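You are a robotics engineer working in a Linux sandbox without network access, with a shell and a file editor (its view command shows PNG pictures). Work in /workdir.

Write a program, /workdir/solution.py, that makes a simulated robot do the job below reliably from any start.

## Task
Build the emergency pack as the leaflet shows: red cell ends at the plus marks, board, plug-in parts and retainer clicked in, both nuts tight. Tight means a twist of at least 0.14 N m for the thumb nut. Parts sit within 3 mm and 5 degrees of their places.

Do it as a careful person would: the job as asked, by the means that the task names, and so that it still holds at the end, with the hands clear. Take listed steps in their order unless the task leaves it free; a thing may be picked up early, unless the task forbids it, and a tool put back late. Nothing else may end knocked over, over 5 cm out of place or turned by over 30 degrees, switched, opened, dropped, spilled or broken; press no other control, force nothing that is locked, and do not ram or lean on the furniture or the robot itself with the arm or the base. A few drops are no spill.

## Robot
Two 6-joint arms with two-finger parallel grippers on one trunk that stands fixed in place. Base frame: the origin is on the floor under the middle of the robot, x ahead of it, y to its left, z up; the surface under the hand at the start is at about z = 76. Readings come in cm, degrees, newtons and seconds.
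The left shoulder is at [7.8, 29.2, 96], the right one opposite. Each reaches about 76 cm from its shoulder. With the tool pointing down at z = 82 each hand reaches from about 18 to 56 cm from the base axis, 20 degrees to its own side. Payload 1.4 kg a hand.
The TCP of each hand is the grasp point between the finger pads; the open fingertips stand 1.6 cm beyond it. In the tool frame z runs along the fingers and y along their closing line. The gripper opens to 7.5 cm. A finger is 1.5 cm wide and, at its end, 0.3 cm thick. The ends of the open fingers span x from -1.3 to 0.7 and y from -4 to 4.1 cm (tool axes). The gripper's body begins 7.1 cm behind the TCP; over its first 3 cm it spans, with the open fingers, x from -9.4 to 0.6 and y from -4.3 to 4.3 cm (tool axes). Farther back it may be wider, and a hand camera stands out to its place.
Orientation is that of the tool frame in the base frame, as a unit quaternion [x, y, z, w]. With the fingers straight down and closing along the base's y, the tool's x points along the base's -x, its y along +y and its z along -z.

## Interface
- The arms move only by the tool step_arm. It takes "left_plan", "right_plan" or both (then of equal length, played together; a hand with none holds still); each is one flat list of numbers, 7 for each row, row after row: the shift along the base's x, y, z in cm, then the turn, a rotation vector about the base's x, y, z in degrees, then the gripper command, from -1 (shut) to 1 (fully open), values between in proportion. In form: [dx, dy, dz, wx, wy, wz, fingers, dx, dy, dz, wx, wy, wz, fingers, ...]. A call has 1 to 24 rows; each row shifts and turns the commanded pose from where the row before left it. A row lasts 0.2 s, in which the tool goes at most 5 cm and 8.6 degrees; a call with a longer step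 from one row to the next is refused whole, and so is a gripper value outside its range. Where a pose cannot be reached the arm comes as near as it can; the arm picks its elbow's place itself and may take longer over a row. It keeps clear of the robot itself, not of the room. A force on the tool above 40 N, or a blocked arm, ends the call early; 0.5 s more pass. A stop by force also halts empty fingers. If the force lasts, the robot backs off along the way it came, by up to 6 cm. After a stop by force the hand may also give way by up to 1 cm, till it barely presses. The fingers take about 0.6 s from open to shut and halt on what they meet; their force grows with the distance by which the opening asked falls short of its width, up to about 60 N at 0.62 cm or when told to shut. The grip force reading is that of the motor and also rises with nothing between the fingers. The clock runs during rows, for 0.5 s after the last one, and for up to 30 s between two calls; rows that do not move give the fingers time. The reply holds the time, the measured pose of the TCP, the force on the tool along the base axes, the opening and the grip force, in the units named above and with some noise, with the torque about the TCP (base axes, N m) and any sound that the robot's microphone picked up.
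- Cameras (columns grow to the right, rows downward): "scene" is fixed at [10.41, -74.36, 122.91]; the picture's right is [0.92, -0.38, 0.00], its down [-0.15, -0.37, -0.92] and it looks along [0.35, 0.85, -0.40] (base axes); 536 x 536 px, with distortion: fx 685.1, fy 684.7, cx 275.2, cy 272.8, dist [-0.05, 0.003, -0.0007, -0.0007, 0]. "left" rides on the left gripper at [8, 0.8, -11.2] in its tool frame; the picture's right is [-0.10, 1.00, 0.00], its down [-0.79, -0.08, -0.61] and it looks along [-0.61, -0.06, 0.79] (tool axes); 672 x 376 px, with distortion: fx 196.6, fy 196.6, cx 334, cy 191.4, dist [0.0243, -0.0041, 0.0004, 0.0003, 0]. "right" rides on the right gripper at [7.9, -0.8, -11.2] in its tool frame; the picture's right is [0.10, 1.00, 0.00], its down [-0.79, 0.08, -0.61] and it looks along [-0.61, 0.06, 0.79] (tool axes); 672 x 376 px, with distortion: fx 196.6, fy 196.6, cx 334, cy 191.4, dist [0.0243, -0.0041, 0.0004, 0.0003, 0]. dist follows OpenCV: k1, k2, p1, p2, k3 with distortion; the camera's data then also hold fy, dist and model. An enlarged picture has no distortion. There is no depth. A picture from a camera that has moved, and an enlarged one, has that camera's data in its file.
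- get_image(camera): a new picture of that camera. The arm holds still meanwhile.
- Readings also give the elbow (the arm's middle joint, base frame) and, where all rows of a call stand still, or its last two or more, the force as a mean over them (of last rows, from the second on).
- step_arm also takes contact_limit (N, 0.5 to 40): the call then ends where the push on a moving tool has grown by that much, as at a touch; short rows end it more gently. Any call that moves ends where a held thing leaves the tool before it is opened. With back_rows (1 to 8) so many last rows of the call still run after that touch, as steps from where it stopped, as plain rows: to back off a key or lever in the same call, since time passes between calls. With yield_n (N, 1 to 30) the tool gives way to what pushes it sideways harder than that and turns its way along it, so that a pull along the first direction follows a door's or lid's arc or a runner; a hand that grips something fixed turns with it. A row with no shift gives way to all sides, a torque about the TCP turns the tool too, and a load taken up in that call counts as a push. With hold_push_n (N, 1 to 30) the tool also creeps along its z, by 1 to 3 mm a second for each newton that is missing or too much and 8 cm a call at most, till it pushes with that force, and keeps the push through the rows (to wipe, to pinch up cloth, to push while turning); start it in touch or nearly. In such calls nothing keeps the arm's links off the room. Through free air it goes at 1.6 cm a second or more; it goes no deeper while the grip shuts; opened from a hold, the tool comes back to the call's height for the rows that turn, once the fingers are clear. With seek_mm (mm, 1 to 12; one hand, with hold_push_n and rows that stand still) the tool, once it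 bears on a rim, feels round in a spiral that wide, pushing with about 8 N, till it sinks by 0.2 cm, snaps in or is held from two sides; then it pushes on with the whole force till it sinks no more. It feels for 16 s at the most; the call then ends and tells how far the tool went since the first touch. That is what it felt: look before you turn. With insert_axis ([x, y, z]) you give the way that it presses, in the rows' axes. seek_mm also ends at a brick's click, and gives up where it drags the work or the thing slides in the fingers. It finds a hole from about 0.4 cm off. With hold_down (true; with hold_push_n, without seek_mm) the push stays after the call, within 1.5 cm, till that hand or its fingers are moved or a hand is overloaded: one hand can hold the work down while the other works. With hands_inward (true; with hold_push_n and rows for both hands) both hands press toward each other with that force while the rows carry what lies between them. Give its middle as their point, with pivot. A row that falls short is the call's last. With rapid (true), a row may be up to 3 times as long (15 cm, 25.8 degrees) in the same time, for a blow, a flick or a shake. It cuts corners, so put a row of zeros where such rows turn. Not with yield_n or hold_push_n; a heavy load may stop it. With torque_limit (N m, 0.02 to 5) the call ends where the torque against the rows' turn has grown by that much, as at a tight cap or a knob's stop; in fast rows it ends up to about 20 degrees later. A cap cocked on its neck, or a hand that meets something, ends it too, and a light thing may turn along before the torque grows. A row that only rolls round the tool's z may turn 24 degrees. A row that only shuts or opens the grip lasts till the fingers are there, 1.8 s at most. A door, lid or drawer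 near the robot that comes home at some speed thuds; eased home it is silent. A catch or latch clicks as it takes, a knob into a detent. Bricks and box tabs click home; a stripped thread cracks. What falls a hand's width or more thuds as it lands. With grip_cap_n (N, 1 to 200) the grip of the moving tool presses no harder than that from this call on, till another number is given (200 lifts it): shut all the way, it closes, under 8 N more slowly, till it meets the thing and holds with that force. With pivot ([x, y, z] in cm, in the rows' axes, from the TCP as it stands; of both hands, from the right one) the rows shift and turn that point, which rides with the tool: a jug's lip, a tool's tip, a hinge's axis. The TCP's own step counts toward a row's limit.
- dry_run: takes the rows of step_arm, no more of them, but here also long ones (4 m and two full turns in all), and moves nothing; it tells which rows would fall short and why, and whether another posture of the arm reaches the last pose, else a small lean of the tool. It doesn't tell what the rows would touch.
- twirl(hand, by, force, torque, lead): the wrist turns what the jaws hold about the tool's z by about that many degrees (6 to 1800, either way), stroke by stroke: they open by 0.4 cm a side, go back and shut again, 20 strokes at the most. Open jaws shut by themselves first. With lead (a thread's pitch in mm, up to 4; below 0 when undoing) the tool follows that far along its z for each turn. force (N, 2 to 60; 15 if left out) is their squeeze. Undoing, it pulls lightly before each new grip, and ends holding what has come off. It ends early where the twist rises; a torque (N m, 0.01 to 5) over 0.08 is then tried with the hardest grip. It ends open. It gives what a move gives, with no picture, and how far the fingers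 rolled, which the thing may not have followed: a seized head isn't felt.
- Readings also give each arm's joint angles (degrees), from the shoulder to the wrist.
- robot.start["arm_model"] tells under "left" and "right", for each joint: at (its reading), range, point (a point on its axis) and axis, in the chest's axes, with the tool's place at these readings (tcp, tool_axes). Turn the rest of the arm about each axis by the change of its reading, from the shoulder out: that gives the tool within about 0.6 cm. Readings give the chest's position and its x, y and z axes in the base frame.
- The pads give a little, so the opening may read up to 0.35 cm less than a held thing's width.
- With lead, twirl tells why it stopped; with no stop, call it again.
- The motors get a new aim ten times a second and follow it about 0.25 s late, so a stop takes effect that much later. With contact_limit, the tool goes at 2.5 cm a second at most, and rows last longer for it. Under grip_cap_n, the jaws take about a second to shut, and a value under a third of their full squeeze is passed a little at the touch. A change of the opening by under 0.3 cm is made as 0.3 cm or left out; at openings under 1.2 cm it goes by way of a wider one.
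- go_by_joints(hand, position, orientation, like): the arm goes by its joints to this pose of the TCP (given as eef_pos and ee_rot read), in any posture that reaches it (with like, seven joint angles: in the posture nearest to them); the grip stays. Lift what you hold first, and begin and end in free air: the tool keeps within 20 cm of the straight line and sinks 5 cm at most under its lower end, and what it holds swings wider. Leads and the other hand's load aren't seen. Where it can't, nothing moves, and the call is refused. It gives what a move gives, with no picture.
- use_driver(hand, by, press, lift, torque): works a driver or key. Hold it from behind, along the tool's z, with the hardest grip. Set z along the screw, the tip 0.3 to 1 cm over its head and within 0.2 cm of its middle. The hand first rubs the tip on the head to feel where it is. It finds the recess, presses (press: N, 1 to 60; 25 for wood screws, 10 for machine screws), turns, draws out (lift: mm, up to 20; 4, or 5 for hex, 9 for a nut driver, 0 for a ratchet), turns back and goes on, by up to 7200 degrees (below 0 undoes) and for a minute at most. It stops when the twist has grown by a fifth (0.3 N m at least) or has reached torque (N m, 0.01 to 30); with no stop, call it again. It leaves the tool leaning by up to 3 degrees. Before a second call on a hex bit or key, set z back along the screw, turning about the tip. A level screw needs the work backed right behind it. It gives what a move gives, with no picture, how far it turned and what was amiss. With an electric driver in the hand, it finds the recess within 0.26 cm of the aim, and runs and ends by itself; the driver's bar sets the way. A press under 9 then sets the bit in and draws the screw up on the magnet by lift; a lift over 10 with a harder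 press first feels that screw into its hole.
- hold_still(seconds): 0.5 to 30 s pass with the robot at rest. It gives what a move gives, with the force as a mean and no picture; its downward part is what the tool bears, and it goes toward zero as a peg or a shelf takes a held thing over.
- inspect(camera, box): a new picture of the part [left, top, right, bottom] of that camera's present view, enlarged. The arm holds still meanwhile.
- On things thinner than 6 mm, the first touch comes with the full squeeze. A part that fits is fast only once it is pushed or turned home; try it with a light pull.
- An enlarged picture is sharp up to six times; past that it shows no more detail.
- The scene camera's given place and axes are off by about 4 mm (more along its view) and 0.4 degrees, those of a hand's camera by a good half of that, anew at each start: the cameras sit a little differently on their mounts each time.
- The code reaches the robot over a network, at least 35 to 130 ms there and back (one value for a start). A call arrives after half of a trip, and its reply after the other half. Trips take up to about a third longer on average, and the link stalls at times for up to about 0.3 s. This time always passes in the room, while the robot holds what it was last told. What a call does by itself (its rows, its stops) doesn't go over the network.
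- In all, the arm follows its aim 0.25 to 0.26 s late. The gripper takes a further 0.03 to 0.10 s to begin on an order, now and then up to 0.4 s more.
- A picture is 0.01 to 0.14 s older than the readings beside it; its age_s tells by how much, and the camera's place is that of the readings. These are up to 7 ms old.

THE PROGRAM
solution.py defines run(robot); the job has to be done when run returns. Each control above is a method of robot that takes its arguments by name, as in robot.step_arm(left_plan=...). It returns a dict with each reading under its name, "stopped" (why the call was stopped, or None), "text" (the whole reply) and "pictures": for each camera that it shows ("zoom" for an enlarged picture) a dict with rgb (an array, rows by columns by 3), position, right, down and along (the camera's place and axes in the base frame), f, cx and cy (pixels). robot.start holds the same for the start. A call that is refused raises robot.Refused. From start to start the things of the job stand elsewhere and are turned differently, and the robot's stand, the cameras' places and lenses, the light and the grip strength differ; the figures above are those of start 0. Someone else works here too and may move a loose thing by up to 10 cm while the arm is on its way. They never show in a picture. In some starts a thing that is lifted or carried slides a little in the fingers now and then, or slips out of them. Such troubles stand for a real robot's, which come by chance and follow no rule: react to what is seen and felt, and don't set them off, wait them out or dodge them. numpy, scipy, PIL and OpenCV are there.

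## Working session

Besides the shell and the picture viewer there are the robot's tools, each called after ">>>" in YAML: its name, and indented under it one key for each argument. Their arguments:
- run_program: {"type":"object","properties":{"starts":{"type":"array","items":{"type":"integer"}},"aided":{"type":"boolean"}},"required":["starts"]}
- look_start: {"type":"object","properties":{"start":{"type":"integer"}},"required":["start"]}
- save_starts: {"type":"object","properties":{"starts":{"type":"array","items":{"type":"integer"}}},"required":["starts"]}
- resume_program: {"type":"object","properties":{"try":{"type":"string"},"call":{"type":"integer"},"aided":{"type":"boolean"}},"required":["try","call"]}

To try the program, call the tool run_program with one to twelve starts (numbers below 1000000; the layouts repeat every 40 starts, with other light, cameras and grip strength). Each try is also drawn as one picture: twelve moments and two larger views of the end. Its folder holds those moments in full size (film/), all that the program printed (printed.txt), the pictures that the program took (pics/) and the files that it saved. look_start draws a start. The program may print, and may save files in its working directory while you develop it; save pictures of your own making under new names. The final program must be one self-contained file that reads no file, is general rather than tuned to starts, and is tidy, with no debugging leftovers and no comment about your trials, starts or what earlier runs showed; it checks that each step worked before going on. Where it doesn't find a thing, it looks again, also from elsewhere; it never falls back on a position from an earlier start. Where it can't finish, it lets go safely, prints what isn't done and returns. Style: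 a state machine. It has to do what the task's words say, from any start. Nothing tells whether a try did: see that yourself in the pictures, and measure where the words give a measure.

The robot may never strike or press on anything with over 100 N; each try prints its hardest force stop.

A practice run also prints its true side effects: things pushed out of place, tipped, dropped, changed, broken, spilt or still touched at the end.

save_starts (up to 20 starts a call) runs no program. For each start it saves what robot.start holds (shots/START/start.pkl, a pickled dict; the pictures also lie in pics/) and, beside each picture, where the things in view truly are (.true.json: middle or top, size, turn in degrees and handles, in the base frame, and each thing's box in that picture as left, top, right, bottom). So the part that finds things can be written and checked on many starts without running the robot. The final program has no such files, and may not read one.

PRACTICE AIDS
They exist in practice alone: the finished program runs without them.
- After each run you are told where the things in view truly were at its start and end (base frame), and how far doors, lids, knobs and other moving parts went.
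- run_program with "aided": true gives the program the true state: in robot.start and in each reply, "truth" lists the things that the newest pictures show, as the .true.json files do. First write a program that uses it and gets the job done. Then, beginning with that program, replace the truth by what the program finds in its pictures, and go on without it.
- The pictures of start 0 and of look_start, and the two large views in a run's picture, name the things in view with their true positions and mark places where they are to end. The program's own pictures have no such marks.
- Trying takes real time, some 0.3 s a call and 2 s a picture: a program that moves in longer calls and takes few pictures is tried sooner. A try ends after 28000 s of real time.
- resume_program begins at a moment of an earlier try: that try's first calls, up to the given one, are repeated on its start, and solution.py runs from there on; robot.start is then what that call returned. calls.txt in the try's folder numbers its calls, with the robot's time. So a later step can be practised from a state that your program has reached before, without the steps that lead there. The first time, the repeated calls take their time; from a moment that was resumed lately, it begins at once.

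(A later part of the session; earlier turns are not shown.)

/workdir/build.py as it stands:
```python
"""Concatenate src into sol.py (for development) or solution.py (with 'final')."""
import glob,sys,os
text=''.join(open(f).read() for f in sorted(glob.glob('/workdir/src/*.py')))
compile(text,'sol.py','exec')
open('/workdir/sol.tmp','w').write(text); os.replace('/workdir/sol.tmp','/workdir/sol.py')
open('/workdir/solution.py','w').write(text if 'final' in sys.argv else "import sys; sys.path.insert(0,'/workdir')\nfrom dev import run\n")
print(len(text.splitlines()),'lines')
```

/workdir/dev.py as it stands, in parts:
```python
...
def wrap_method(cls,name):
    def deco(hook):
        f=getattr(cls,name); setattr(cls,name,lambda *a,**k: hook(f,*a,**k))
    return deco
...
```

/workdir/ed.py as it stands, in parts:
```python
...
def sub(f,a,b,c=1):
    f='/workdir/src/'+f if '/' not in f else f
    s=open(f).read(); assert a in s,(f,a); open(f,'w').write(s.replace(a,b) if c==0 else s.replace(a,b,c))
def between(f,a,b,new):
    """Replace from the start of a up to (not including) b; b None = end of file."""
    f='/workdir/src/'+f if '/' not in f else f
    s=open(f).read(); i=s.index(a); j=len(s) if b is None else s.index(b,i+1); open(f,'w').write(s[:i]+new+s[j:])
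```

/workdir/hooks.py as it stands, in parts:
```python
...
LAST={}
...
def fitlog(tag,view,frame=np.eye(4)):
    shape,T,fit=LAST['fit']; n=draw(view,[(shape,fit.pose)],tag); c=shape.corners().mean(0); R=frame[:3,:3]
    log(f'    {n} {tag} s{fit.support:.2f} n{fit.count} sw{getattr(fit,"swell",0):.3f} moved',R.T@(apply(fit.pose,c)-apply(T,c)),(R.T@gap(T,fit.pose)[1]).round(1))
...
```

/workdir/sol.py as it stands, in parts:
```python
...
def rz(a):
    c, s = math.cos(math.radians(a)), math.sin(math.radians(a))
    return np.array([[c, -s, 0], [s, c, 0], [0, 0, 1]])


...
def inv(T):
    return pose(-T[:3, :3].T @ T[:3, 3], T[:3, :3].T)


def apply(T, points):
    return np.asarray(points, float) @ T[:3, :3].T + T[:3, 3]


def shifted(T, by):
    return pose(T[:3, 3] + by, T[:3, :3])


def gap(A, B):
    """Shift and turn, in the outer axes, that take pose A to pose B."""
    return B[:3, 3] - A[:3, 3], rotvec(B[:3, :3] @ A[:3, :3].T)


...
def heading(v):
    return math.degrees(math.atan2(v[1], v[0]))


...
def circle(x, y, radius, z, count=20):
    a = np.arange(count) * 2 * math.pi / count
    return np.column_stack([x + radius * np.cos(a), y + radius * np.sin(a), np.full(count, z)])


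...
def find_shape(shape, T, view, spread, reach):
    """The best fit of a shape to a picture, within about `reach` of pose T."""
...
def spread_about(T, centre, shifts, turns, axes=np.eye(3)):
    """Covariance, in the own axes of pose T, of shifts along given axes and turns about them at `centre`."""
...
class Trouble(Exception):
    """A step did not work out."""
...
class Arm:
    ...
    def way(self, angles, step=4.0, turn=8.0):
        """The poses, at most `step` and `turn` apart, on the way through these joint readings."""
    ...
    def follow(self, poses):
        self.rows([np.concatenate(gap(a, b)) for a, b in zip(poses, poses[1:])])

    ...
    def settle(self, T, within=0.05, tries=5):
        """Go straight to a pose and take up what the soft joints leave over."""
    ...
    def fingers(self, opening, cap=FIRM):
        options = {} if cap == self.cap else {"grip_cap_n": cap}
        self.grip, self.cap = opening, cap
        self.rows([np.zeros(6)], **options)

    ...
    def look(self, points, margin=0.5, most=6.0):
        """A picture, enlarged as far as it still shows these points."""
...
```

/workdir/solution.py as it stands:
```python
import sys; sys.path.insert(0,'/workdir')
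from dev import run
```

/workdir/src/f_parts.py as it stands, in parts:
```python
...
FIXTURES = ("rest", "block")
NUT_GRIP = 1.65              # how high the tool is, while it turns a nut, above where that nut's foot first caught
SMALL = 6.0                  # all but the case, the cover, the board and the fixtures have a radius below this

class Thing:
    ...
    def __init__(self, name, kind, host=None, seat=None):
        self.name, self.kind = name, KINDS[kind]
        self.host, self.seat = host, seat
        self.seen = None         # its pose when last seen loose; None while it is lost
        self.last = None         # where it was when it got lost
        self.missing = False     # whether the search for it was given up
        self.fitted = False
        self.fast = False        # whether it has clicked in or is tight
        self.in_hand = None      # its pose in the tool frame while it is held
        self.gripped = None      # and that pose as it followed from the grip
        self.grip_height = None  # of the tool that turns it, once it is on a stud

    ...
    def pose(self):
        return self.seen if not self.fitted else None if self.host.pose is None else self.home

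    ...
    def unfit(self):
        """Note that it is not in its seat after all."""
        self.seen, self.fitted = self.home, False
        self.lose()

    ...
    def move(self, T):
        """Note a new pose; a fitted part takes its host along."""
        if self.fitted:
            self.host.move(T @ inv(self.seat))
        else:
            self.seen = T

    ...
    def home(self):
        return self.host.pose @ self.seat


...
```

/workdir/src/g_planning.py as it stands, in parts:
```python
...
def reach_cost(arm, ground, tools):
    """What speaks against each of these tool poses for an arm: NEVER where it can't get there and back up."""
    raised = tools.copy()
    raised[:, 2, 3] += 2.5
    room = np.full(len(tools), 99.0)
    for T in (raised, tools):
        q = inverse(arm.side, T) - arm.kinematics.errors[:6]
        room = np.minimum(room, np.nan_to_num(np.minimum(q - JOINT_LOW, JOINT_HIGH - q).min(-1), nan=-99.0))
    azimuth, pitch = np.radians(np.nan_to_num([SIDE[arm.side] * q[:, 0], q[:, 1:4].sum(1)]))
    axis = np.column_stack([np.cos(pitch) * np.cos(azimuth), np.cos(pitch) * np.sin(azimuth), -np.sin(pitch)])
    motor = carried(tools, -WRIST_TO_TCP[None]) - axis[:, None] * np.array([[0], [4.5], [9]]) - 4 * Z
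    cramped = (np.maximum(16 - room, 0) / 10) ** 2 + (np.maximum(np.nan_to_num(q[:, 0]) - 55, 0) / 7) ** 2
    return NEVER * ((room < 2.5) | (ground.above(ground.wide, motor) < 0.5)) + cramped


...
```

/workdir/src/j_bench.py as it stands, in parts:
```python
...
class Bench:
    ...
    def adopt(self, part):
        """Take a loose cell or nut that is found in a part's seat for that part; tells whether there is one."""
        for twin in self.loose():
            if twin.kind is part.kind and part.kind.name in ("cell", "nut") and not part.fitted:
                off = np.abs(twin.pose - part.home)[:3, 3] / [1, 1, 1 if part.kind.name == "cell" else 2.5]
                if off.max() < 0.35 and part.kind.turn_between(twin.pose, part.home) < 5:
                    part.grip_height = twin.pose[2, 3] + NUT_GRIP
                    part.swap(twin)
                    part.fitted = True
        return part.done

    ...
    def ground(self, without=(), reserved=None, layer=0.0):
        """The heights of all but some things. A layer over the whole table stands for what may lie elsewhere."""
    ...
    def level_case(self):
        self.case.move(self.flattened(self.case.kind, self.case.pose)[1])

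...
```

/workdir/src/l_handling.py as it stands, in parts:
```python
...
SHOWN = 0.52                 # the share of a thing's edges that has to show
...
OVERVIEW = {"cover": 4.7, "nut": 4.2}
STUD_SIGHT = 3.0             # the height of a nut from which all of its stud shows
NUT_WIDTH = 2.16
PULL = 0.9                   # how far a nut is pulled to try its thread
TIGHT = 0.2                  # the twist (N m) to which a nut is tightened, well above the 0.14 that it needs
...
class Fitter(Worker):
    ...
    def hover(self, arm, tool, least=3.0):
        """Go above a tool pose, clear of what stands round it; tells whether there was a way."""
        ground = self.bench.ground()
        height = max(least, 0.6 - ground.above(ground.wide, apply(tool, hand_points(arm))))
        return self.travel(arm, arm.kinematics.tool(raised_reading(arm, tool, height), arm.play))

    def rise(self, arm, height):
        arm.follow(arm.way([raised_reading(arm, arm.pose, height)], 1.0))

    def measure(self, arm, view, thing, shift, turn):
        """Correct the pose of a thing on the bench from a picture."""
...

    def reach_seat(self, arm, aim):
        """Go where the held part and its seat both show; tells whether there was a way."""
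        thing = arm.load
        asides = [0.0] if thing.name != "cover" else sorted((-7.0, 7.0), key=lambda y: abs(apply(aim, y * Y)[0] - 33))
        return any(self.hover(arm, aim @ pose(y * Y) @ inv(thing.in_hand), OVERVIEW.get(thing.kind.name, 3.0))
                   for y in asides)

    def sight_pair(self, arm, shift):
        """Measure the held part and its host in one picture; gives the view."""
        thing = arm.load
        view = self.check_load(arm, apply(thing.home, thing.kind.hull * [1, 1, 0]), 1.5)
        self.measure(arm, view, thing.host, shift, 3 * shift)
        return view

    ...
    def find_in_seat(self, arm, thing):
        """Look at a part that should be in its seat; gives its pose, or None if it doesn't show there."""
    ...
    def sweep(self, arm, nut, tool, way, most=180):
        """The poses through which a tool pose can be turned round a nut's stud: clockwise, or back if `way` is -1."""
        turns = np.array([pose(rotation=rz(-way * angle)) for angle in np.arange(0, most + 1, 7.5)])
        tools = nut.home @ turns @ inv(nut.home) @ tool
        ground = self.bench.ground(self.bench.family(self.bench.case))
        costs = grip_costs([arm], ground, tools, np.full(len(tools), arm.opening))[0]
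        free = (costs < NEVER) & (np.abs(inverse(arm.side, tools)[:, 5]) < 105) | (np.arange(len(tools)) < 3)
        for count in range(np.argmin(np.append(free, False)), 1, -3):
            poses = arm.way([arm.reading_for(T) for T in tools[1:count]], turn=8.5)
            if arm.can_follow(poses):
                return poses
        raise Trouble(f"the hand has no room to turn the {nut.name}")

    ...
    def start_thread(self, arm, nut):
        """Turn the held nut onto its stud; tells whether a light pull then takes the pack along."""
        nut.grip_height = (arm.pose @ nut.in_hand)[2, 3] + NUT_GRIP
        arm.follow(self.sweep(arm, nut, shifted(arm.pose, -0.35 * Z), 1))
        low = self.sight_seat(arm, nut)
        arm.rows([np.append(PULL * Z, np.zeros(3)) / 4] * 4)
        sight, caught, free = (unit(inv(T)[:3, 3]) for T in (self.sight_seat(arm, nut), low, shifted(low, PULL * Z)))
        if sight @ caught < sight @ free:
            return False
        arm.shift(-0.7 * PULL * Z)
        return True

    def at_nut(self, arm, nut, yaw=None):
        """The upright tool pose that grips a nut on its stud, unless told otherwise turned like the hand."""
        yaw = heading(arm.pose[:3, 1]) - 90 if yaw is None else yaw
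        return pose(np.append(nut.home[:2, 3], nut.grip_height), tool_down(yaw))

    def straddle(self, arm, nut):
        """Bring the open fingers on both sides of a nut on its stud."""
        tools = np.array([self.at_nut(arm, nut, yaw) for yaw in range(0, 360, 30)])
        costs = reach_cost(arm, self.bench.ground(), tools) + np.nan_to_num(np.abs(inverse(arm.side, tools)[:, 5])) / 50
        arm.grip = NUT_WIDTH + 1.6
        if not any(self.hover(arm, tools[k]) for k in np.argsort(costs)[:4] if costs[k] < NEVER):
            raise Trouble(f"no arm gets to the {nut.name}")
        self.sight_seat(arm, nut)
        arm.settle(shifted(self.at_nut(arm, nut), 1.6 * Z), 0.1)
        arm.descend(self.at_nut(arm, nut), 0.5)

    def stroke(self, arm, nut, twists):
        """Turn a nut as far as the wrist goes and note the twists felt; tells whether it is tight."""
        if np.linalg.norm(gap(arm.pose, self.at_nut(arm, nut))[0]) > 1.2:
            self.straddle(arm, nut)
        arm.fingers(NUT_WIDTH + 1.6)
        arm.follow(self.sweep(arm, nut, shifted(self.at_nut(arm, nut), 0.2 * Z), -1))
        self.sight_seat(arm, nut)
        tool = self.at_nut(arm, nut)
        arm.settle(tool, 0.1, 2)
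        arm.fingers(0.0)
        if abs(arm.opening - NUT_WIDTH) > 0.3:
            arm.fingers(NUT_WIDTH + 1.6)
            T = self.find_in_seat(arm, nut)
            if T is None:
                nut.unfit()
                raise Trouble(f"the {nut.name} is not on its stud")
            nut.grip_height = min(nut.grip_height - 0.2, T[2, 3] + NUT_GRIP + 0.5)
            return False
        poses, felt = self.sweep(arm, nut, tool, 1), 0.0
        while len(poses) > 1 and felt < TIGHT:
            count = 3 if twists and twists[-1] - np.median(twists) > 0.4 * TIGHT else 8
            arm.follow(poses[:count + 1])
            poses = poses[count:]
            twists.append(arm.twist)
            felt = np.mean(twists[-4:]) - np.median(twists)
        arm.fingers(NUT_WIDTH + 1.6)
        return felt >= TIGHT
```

View /workdir/tmp/m.jpg

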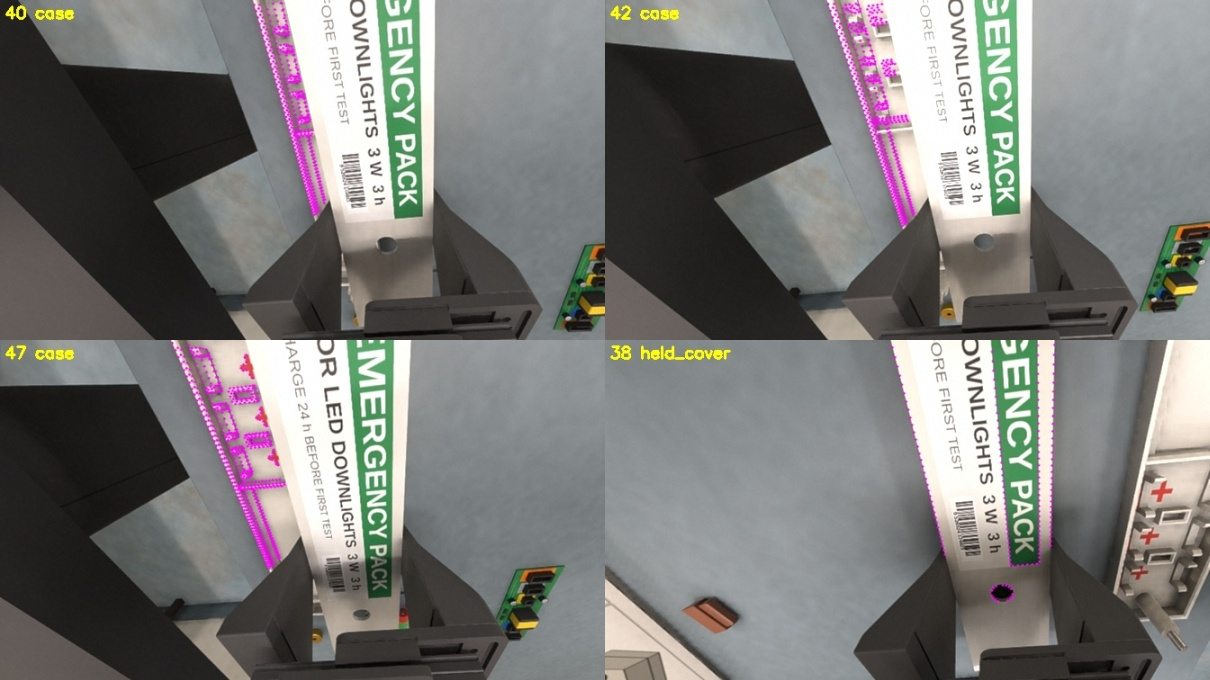

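```bash
cd /workdir && cat > tmp/e.py <<'EOF'
from ed import *
L='src/l_handling.py'
between(L,'    def reach_seat(self','    def sight_pair(self','''    def reach_seat(self, arm, aim):
        """Go where the held part and its seat both show; tells whether there was a way."""
        thing = arm.load
        tools = np.array([aim @ pose(y * Y) @ inv(thing.in_hand) for y in ((-7, 7) if thing.name == "cover" else (0,))])
        costs = reach_cost(arm, self.bench.ground(), tools) + 0.2 * np.abs(tools[:, 0, 3] - 33)
        return any(self.hover(arm, tools[k], OVERVIEW.get(thing.kind.name, 3.0)) for k in np.argsort(costs))

''')
sub(L,'''        turns = np.array([pose(rotation=rz(-way * angle)) for angle in np.arange(0, most + 1, 7.5)])
        tools = nut.home @ turns @ inv(nut.home) @ tool
''','''        stud = nut.home[:3, 3]
        tools = np.array([pose(stud, rz(-way * angle)) @ pose(-stud) @ tool for angle in np.arange(0, most + 1, 7.5)])
''')
sub(L,'''        nut.grip_height = (arm.pose @ nut.in_hand)[2, 3] + NUT_GRIP
''','''        nut.level = min((arm.pose @ nut.in_hand)[2, 3], nut.home[2, 3] + THREAD_LENGTH)
''')
sub(L,'np.append(nut.home[:2, 3], nut.grip_height)','np.append(nut.home[:2, 3], nut.level + NUT_GRIP)')
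between(L,'    def stroke(self',None,'''    def sight_nut(self, arm, nut):
        """Correct the pack's place by a nut on its stud, while the other hand holds the far end."""
        self.bench.level_case()
        view = arm.look(apply(nut.home, circle(0, 0, 3.2, 0, 8)), 0.5)
        stud, far = (apply(nut.host.pose, k * nut.seat[:3, 3]) * [1, 1, 0] for k in (1, -1))
        T = pose(stud + nut.level * Z)
        fit = find_shape(nut.kind.shape, T, view, spread_about(T, T[:3, 3], [0.3, 0.3, 0.08], 0.7), 0.6)
        if fit.support < SHOWN:
            self.measure(arm, view, nut.host, 0.3, 1.0)
        else:
            seen = fit.pose[:3, 3] * [1, 1, 0]
            nut.host.move(pose(seen, rz(heading(seen - far) - heading(stud - far))) @ pose(-stud) @ nut.host.pose)

    def grip_nut(self, arm, nut):
        """Turn the open hand back round a nut on its stud and close it; tells whether it holds the nut."""
        if np.linalg.norm(gap(arm.pose, self.at_nut(arm, nut))[0]) > 1.2:
            self.straddle(arm, nut)
        arm.fingers(NUT_OPENING)
        arm.follow(self.sweep(arm, nut, shifted(self.at_nut(arm, nut), 0.15 * Z), -1))
        self.sight_nut(arm, nut)
        tool = self.at_nut(arm, nut)
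        if np.linalg.norm(gap(arm.pose, tool)[0]) > 1.0:
            return False
        arm.settle(tool, 0.08, 3)
        arm.fingers(0.0)
        return abs(arm.opening - NUT_WIDTH) < 0.3

    def stroke(self, arm, nut, twists):
        """Turn a nut as far as the wrist goes and note the twists felt; tells whether it is tight."""
        if not self.grip_nut(arm, nut):
            arm.fingers(NUT_OPENING)
            self.rise(arm, 2.5)
            T = self.find_in_seat(arm, nut)
            if T is None:
                nut.unfit()
                raise Trouble(f"the {nut.name} is not on its stud")
            nut.level = min(nut.level, T[2, 3])
            return False
        start, felt = arm.q[5], 0.0
        poses = self.sweep(arm, nut, self.at_nut(arm, nut), 1)
        while len(poses) > 1 and felt < TIGHT:
            count = 3 if twists and twists[-1] - np.median(twists) > 0.4 * TIGHT else 8
            arm.follow(poses[:count + 1])
            poses = poses[count:]
            twists.append(arm.twist)
            felt = np.mean(twists[-4:]) - np.median(twists)
        nut.level = max(nut.level - THREAD_PITCH * abs(arm.q[5] - start) / 360, nut.home[2, 3])
        arm.fingers(NUT_OPENING)
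        return felt >= TIGHT
''')
sub(L,'        arm.grip = NUT_WIDTH + 1.6\n','        arm.grip = NUT_OPENING\n')
sub(L,'NUT_WIDTH = 2.16\n','''NUT_WIDTH, NUT_OPENING = 2.16, 3.8
NUT_GRIP = 2.1               # how high the tool is above the foot of the nut that it turns
THREAD_LENGTH, THREAD_PITCH = 0.6, 0.08
''')
F='src/f_parts.py'
sub(F,'''NUT_GRIP = 1.65              # how high the tool is, while it turns a nut, above where that nut's foot first caught
''','')
sub(F,"        self.grip_height = None  # of the tool that turns it, once it is on a stud","        self.level = None        # the height of its foot, once it is on a stud")
sub('src/j_bench.py','part.grip_height = twin.pose[2, 3] + NUT_GRIP','part.level = twin.pose[2, 3]')
sub('src/g_planning.py','''    cramped = (np.maximum(16 - room, 0) / 10) ** 2 + (np.maximum(np.nan_to_num(q[:, 0]) - 55, 0) / 7) ** 2
''','''    swing, _, elbow = np.nan_to_num(q[:, :3]).T
    cramped = (np.maximum([(16 - room) / 10, (swing - 55) / 7, (48 - elbow) / 18], 0) ** 2).sum(0)
''')
EOF
PYTHONPATH=. python3 tmp/e.py && cat >> hooks.py <<'EOF'
@wrap_method(Fitter,'sight_nut')
def _(f,self,arm,nut):
    try: return f(self,arm,nut)
    finally:
        fitlog('onstud' if LAST['fit'][0] is nut.kind.shape else 'onstud_case',LAST['view'])
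        if nut.pose is not None: log('      hand off',arm.pose[:3,3]-self.at_nut(arm,nut)[:3,3],f'level {nut.level-nut.home[2,3]:.2f}')
EOF
python3 build.py && grep -n "grip_height" src/*.py; cat src/i_colours.py | head -150
```

```text
2942 lines


# ----------------------------------------------------------------- colours

def table_colour(views):
    """The usual colour of the table in one camera's pictures."""
    points = grid(np.arange(34, 60.0), np.arange(-36, 36.0), [TABLE_Z])
    found = []
    for view in views:
        seen = apply(inv(view.camera), points)
        shown = (seen[:, 2] > 1) & view.within(view.pixels(seen)) & ~view.screened(seen)
        found.append(view.colours(view.pixels(seen))[shown])
    return np.median(np.vstack(found), 0)


def ramp(values, low, high):
    return np.clip((values - low) / (high - low), 0, 1)


# Hue, its tolerance, and the least saturation.
HUES = {"green": (95, 22, 0.3), "red": (-25, 7, 0.6), "brown": (-10, 4.5, 0.4), "orange": (1, 6, 0.6),
        "gold": (18, 7, 0.5), "blue": (186, 20, 0.4)}


def likeness(view, colour, scale):
    """How well each pixel fits a colour, from 0 to 1; `scale` is in pixels to the centimetre."""
    light, warmth, green = view.tints()
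    saturation = np.hypot(warmth, 1.15 * green)
    if colour in HUES:
        hue, tolerance, least = HUES[colour]
        off = np.abs(wrap(np.degrees(np.arctan2(1.15 * green, warmth)) - hue))
        return ramp(saturation, 0.4 * least, least) * ramp(off, 1.7 * tolerance, tolerance)
    if colour == "white":
        white = ramp(light + 2 * warmth, 0.2, 0.45) * ramp(saturation, 0.5, 0.35) * ramp(warmth, 0.02, 0.08)
        return np.maximum(white, ramp(view.smooth.min(2), 205, 225))
    tone = light + 2 * warmth if colour == "grey" else light
    small = cv2.resize(tone, None, fx=2 / scale, fy=2 / scale, interpolation=cv2.INTER_AREA)
    around = cv2.medianBlur(np.clip(128 + 100 * small, 0, 255).astype(np.uint8), 13 if colour == "grey" else 25)
    tone = tone - (cv2.resize(around, tone.shape[::-1]).astype(np.float32) - 128) / 100
    return (ramp(tone, 0.08, 0.25) if colour == "grey" else ramp(tone, -0.25, -0.55)) * ramp(saturation, 0.35, 0.2)


def top_view(views, z, floor=None):
    """The plane at height z as if seen from far above: each spot has the median of its colours in the views.

    `floor` gives, for some points, the heights of what takes the table's place there.
    """
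    picture = {"rgb": np.zeros((340, 540, 3), np.uint8), "f": 8000.0, "cx": 270.0, "cy": 170.0}
    camera = pose([52, 0, z + 2000], np.column_stack([-Y, -X, -Z]))
    points = View(picture, camera).on_plane(grid(range(340), range(540))[:, ::-1], z).astype(np.float32)
    if floor is not None:
        points[:, 2] += floor(points) - TABLE_Z
    layers = np.full((len(views), 340, 540, 3), 255, np.uint8)
    counts = np.zeros((340, 540), int)
    grey = np.full(3, 110.0)
    for layer, view in zip(layers, views):
        seen = apply(inv(view.camera).astype(np.float32), points).reshape(340, 540, 3)
        pixels = view.pixels(seen).astype(np.float32)
        shown = (cv2.remap(view.clear(), pixels, None, cv2.INTER_NEAREST) > 0) & (seen[..., 2] > 1)
        shown &= view.camera[2, 3] - z > 0.4 * np.linalg.norm(seen, axis=2)
        colours = (cv2.remap(view.rgb, pixels, None, cv2.INTER_LINEAR)[shown] + 8.0) * (grey + 8) / (view.table + 8) - 8
        layer[shown] = np.clip(colours, 0, 254)
        counts += shown
    layers.sort(axis=0, kind="stable")
    middle = sum(np.take_along_axis(layers, k[None, :, :, None], 0)[0] / 2
                 for k in (np.maximum(counts - 1, 0) // 2, np.minimum(counts // 2, len(views) - 1)))
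    picture["rgb"] = np.where(counts[..., None] > 0, middle, grey).astype(np.uint8)
    top = View(picture, camera)
    top.table = grey
    return top


def best_matches(top, values, boxes, headings):
    """Scores and poses at which weighted boxes (x0, x1, y0, y1, weight) gather the most of a top view's values."""
    values = cv2.resize(np.float32(values), None, fx=0.5, fy=0.5, interpolation=cv2.INTER_AREA)
    half = math.ceil(2 * max(np.hypot(max(np.abs(box[:2])), max(np.abs(box[2:4]))) for box in boxes))
    scores = []
    for angle in headings:
        kernel = np.zeros((2 * half + 1,) * 2, np.float32)
        for *sides, weight in boxes:
            mask = np.zeros_like(kernel)
            fill(mask, half - 2 * (rectangle(*sides, 0) @ rz(angle).T)[:, 1::-1], 1)
            kernel += weight * mask / mask.sum()
        scores.append(cv2.filter2D(values, -1, kernel, borderType=cv2.BORDER_CONSTANT))
    best, angles = np.max(scores, 0), np.array(headings)[np.argmax(scores, 0)]
    while True:
        _, score, _, pixel = cv2.minMaxLoc(best)
        yield score, pose([*top.on_plane(2 * np.array(pixel) + 0.5, TABLE_Z)[:2], TABLE_Z], rz(angles[pixel[::-1]]))
        cv2.circle(best, pixel, 6, -1, -1)


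def find_leaflet(top):
    """The middle of the leaflet's foot, with x pointing away from the reader; None if it doesn't show."""
    boxes = [(0, 2.5, -21, 21, 0.5), (0, 9, -20, 20, 0.5), (-2.5, 0, -21, 21, -0.6),
             (0, 2, 21, 25, -0.2), (0, 2, -25, -21, -0.2)]
    score, T = next(best_matches(top, likeness(top, "white", 4), boxes, np.arange(-60, 61, 1.5)))
    return T if score > 0.45 else None


def white_outlines(view):
    light, warmth, green = view.tints()
    glaring = view.smooth.min(2) > 218
    for white in ((light > 0.1) & (warmth > 0.05) & (light + warmth > 0.3), light + warmth > 0.42):
        white = cv2.morphologyEx(np.uint8(white | glaring | (green > 0.1)), cv2.MORPH_CLOSE, np.ones((3, 3), np.uint8))
        yield from cv2.findContours(white, cv2.RETR_EXTERNAL, cv2.CHAIN_APPROX_SIMPLE)[0]


def white_bars(view):
    """The case and the cover, as far as a picture shows them whole: names and rough poses."""
    _, warmth, green = view.tints()
    for outline in white_outlines(view):
        if cv2.contourArea(outline) < 600 or not view.within(outline[:, 0], 1).all():
            continue
        rim = view.on_plane(outline[:, 0], TABLE_Z + 1.3)[:, :2]
        middle, (length, width), angle = cv2.minAreaRect(rim.astype(np.float32))
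        if length < width:
            length, width, angle = width, length, angle + 90
        if not (23 < length < 36 and 4.5 < width < 12):
            continue
        inside = cv2.fillConvexPoly(np.zeros(green.shape, np.uint8), cv2.convexHull(outline), 1) > 0
        for name, marked, least in (("cover", green > 0.1, 0.04), ("case", (warmth > 0.3) & (green < -0.08), 0.003)):
            if (marked & inside).sum() > least * inside.sum():
                mark = np.median(view.on_plane(np.argwhere(marked & inside)[:, ::-1], TABLE_Z + 1.3), 0)
                ahead = (mark[:2] - middle) @ rz(angle)[:2, 0] > 0
                yield name, pose([*middle, TABLE_Z], rz(angle + 180 * ahead))
                break


def first_edge(top, start, outward, span, reach):
    """How far from a line, going outward, a top view shows the first long straight edge; None if there is none."""
    along = np.cross(Z, outward)
    steps, offsets = np.arange(0, reach, 0.25), np.linspace(*sorted(span @ along), 150)
    strength = np.zeros(len(steps))
    for slope in np.arange(-0.03, 0.031, 0.005):
        depth = start + steps[:, None] + slope * (offsets - offsets.mean())
        points = depth[..., None] * outward + offsets[:, None] * along + TABLE_Z * Z
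        inner, outer = (np.log(top.colours(top.project(points + k * outward)) + 8) for k in (-0.4, 0.4))
        strength = np.maximum(strength, np.percentile(np.abs(inner - outer).max(2), 35, axis=1))
    edges = np.flatnonzero(strength > 0.035)
    return steps[edges[0]] if len(edges) else None


def find_table(top, inside):
    """Two corners of the table's top, as far as its edges show round some points that lie on it."""
    corners = np.array([inside.min(0) - 15 * Y, inside.max(0) + 15 * Y]) * [1, 1, 0]
    for row, outward, limit in ((0, -X, -TRUNK_X), (0, -Y, 66), (1, Y, 66), (1, X, 90)):
        start = corners[row] @ outward
        way = first_edge(top, start + 1, outward, corners, limit - start - 1) if limit > start + 2 else None
        corners[row] += outward * (max(limit - start, 0) if way is None else way)
    return corners
```

```bash
cd /workdir && echo "{'limit':9000}" > cfg.txt && python3 build.py
```

```text
2942 lines
```

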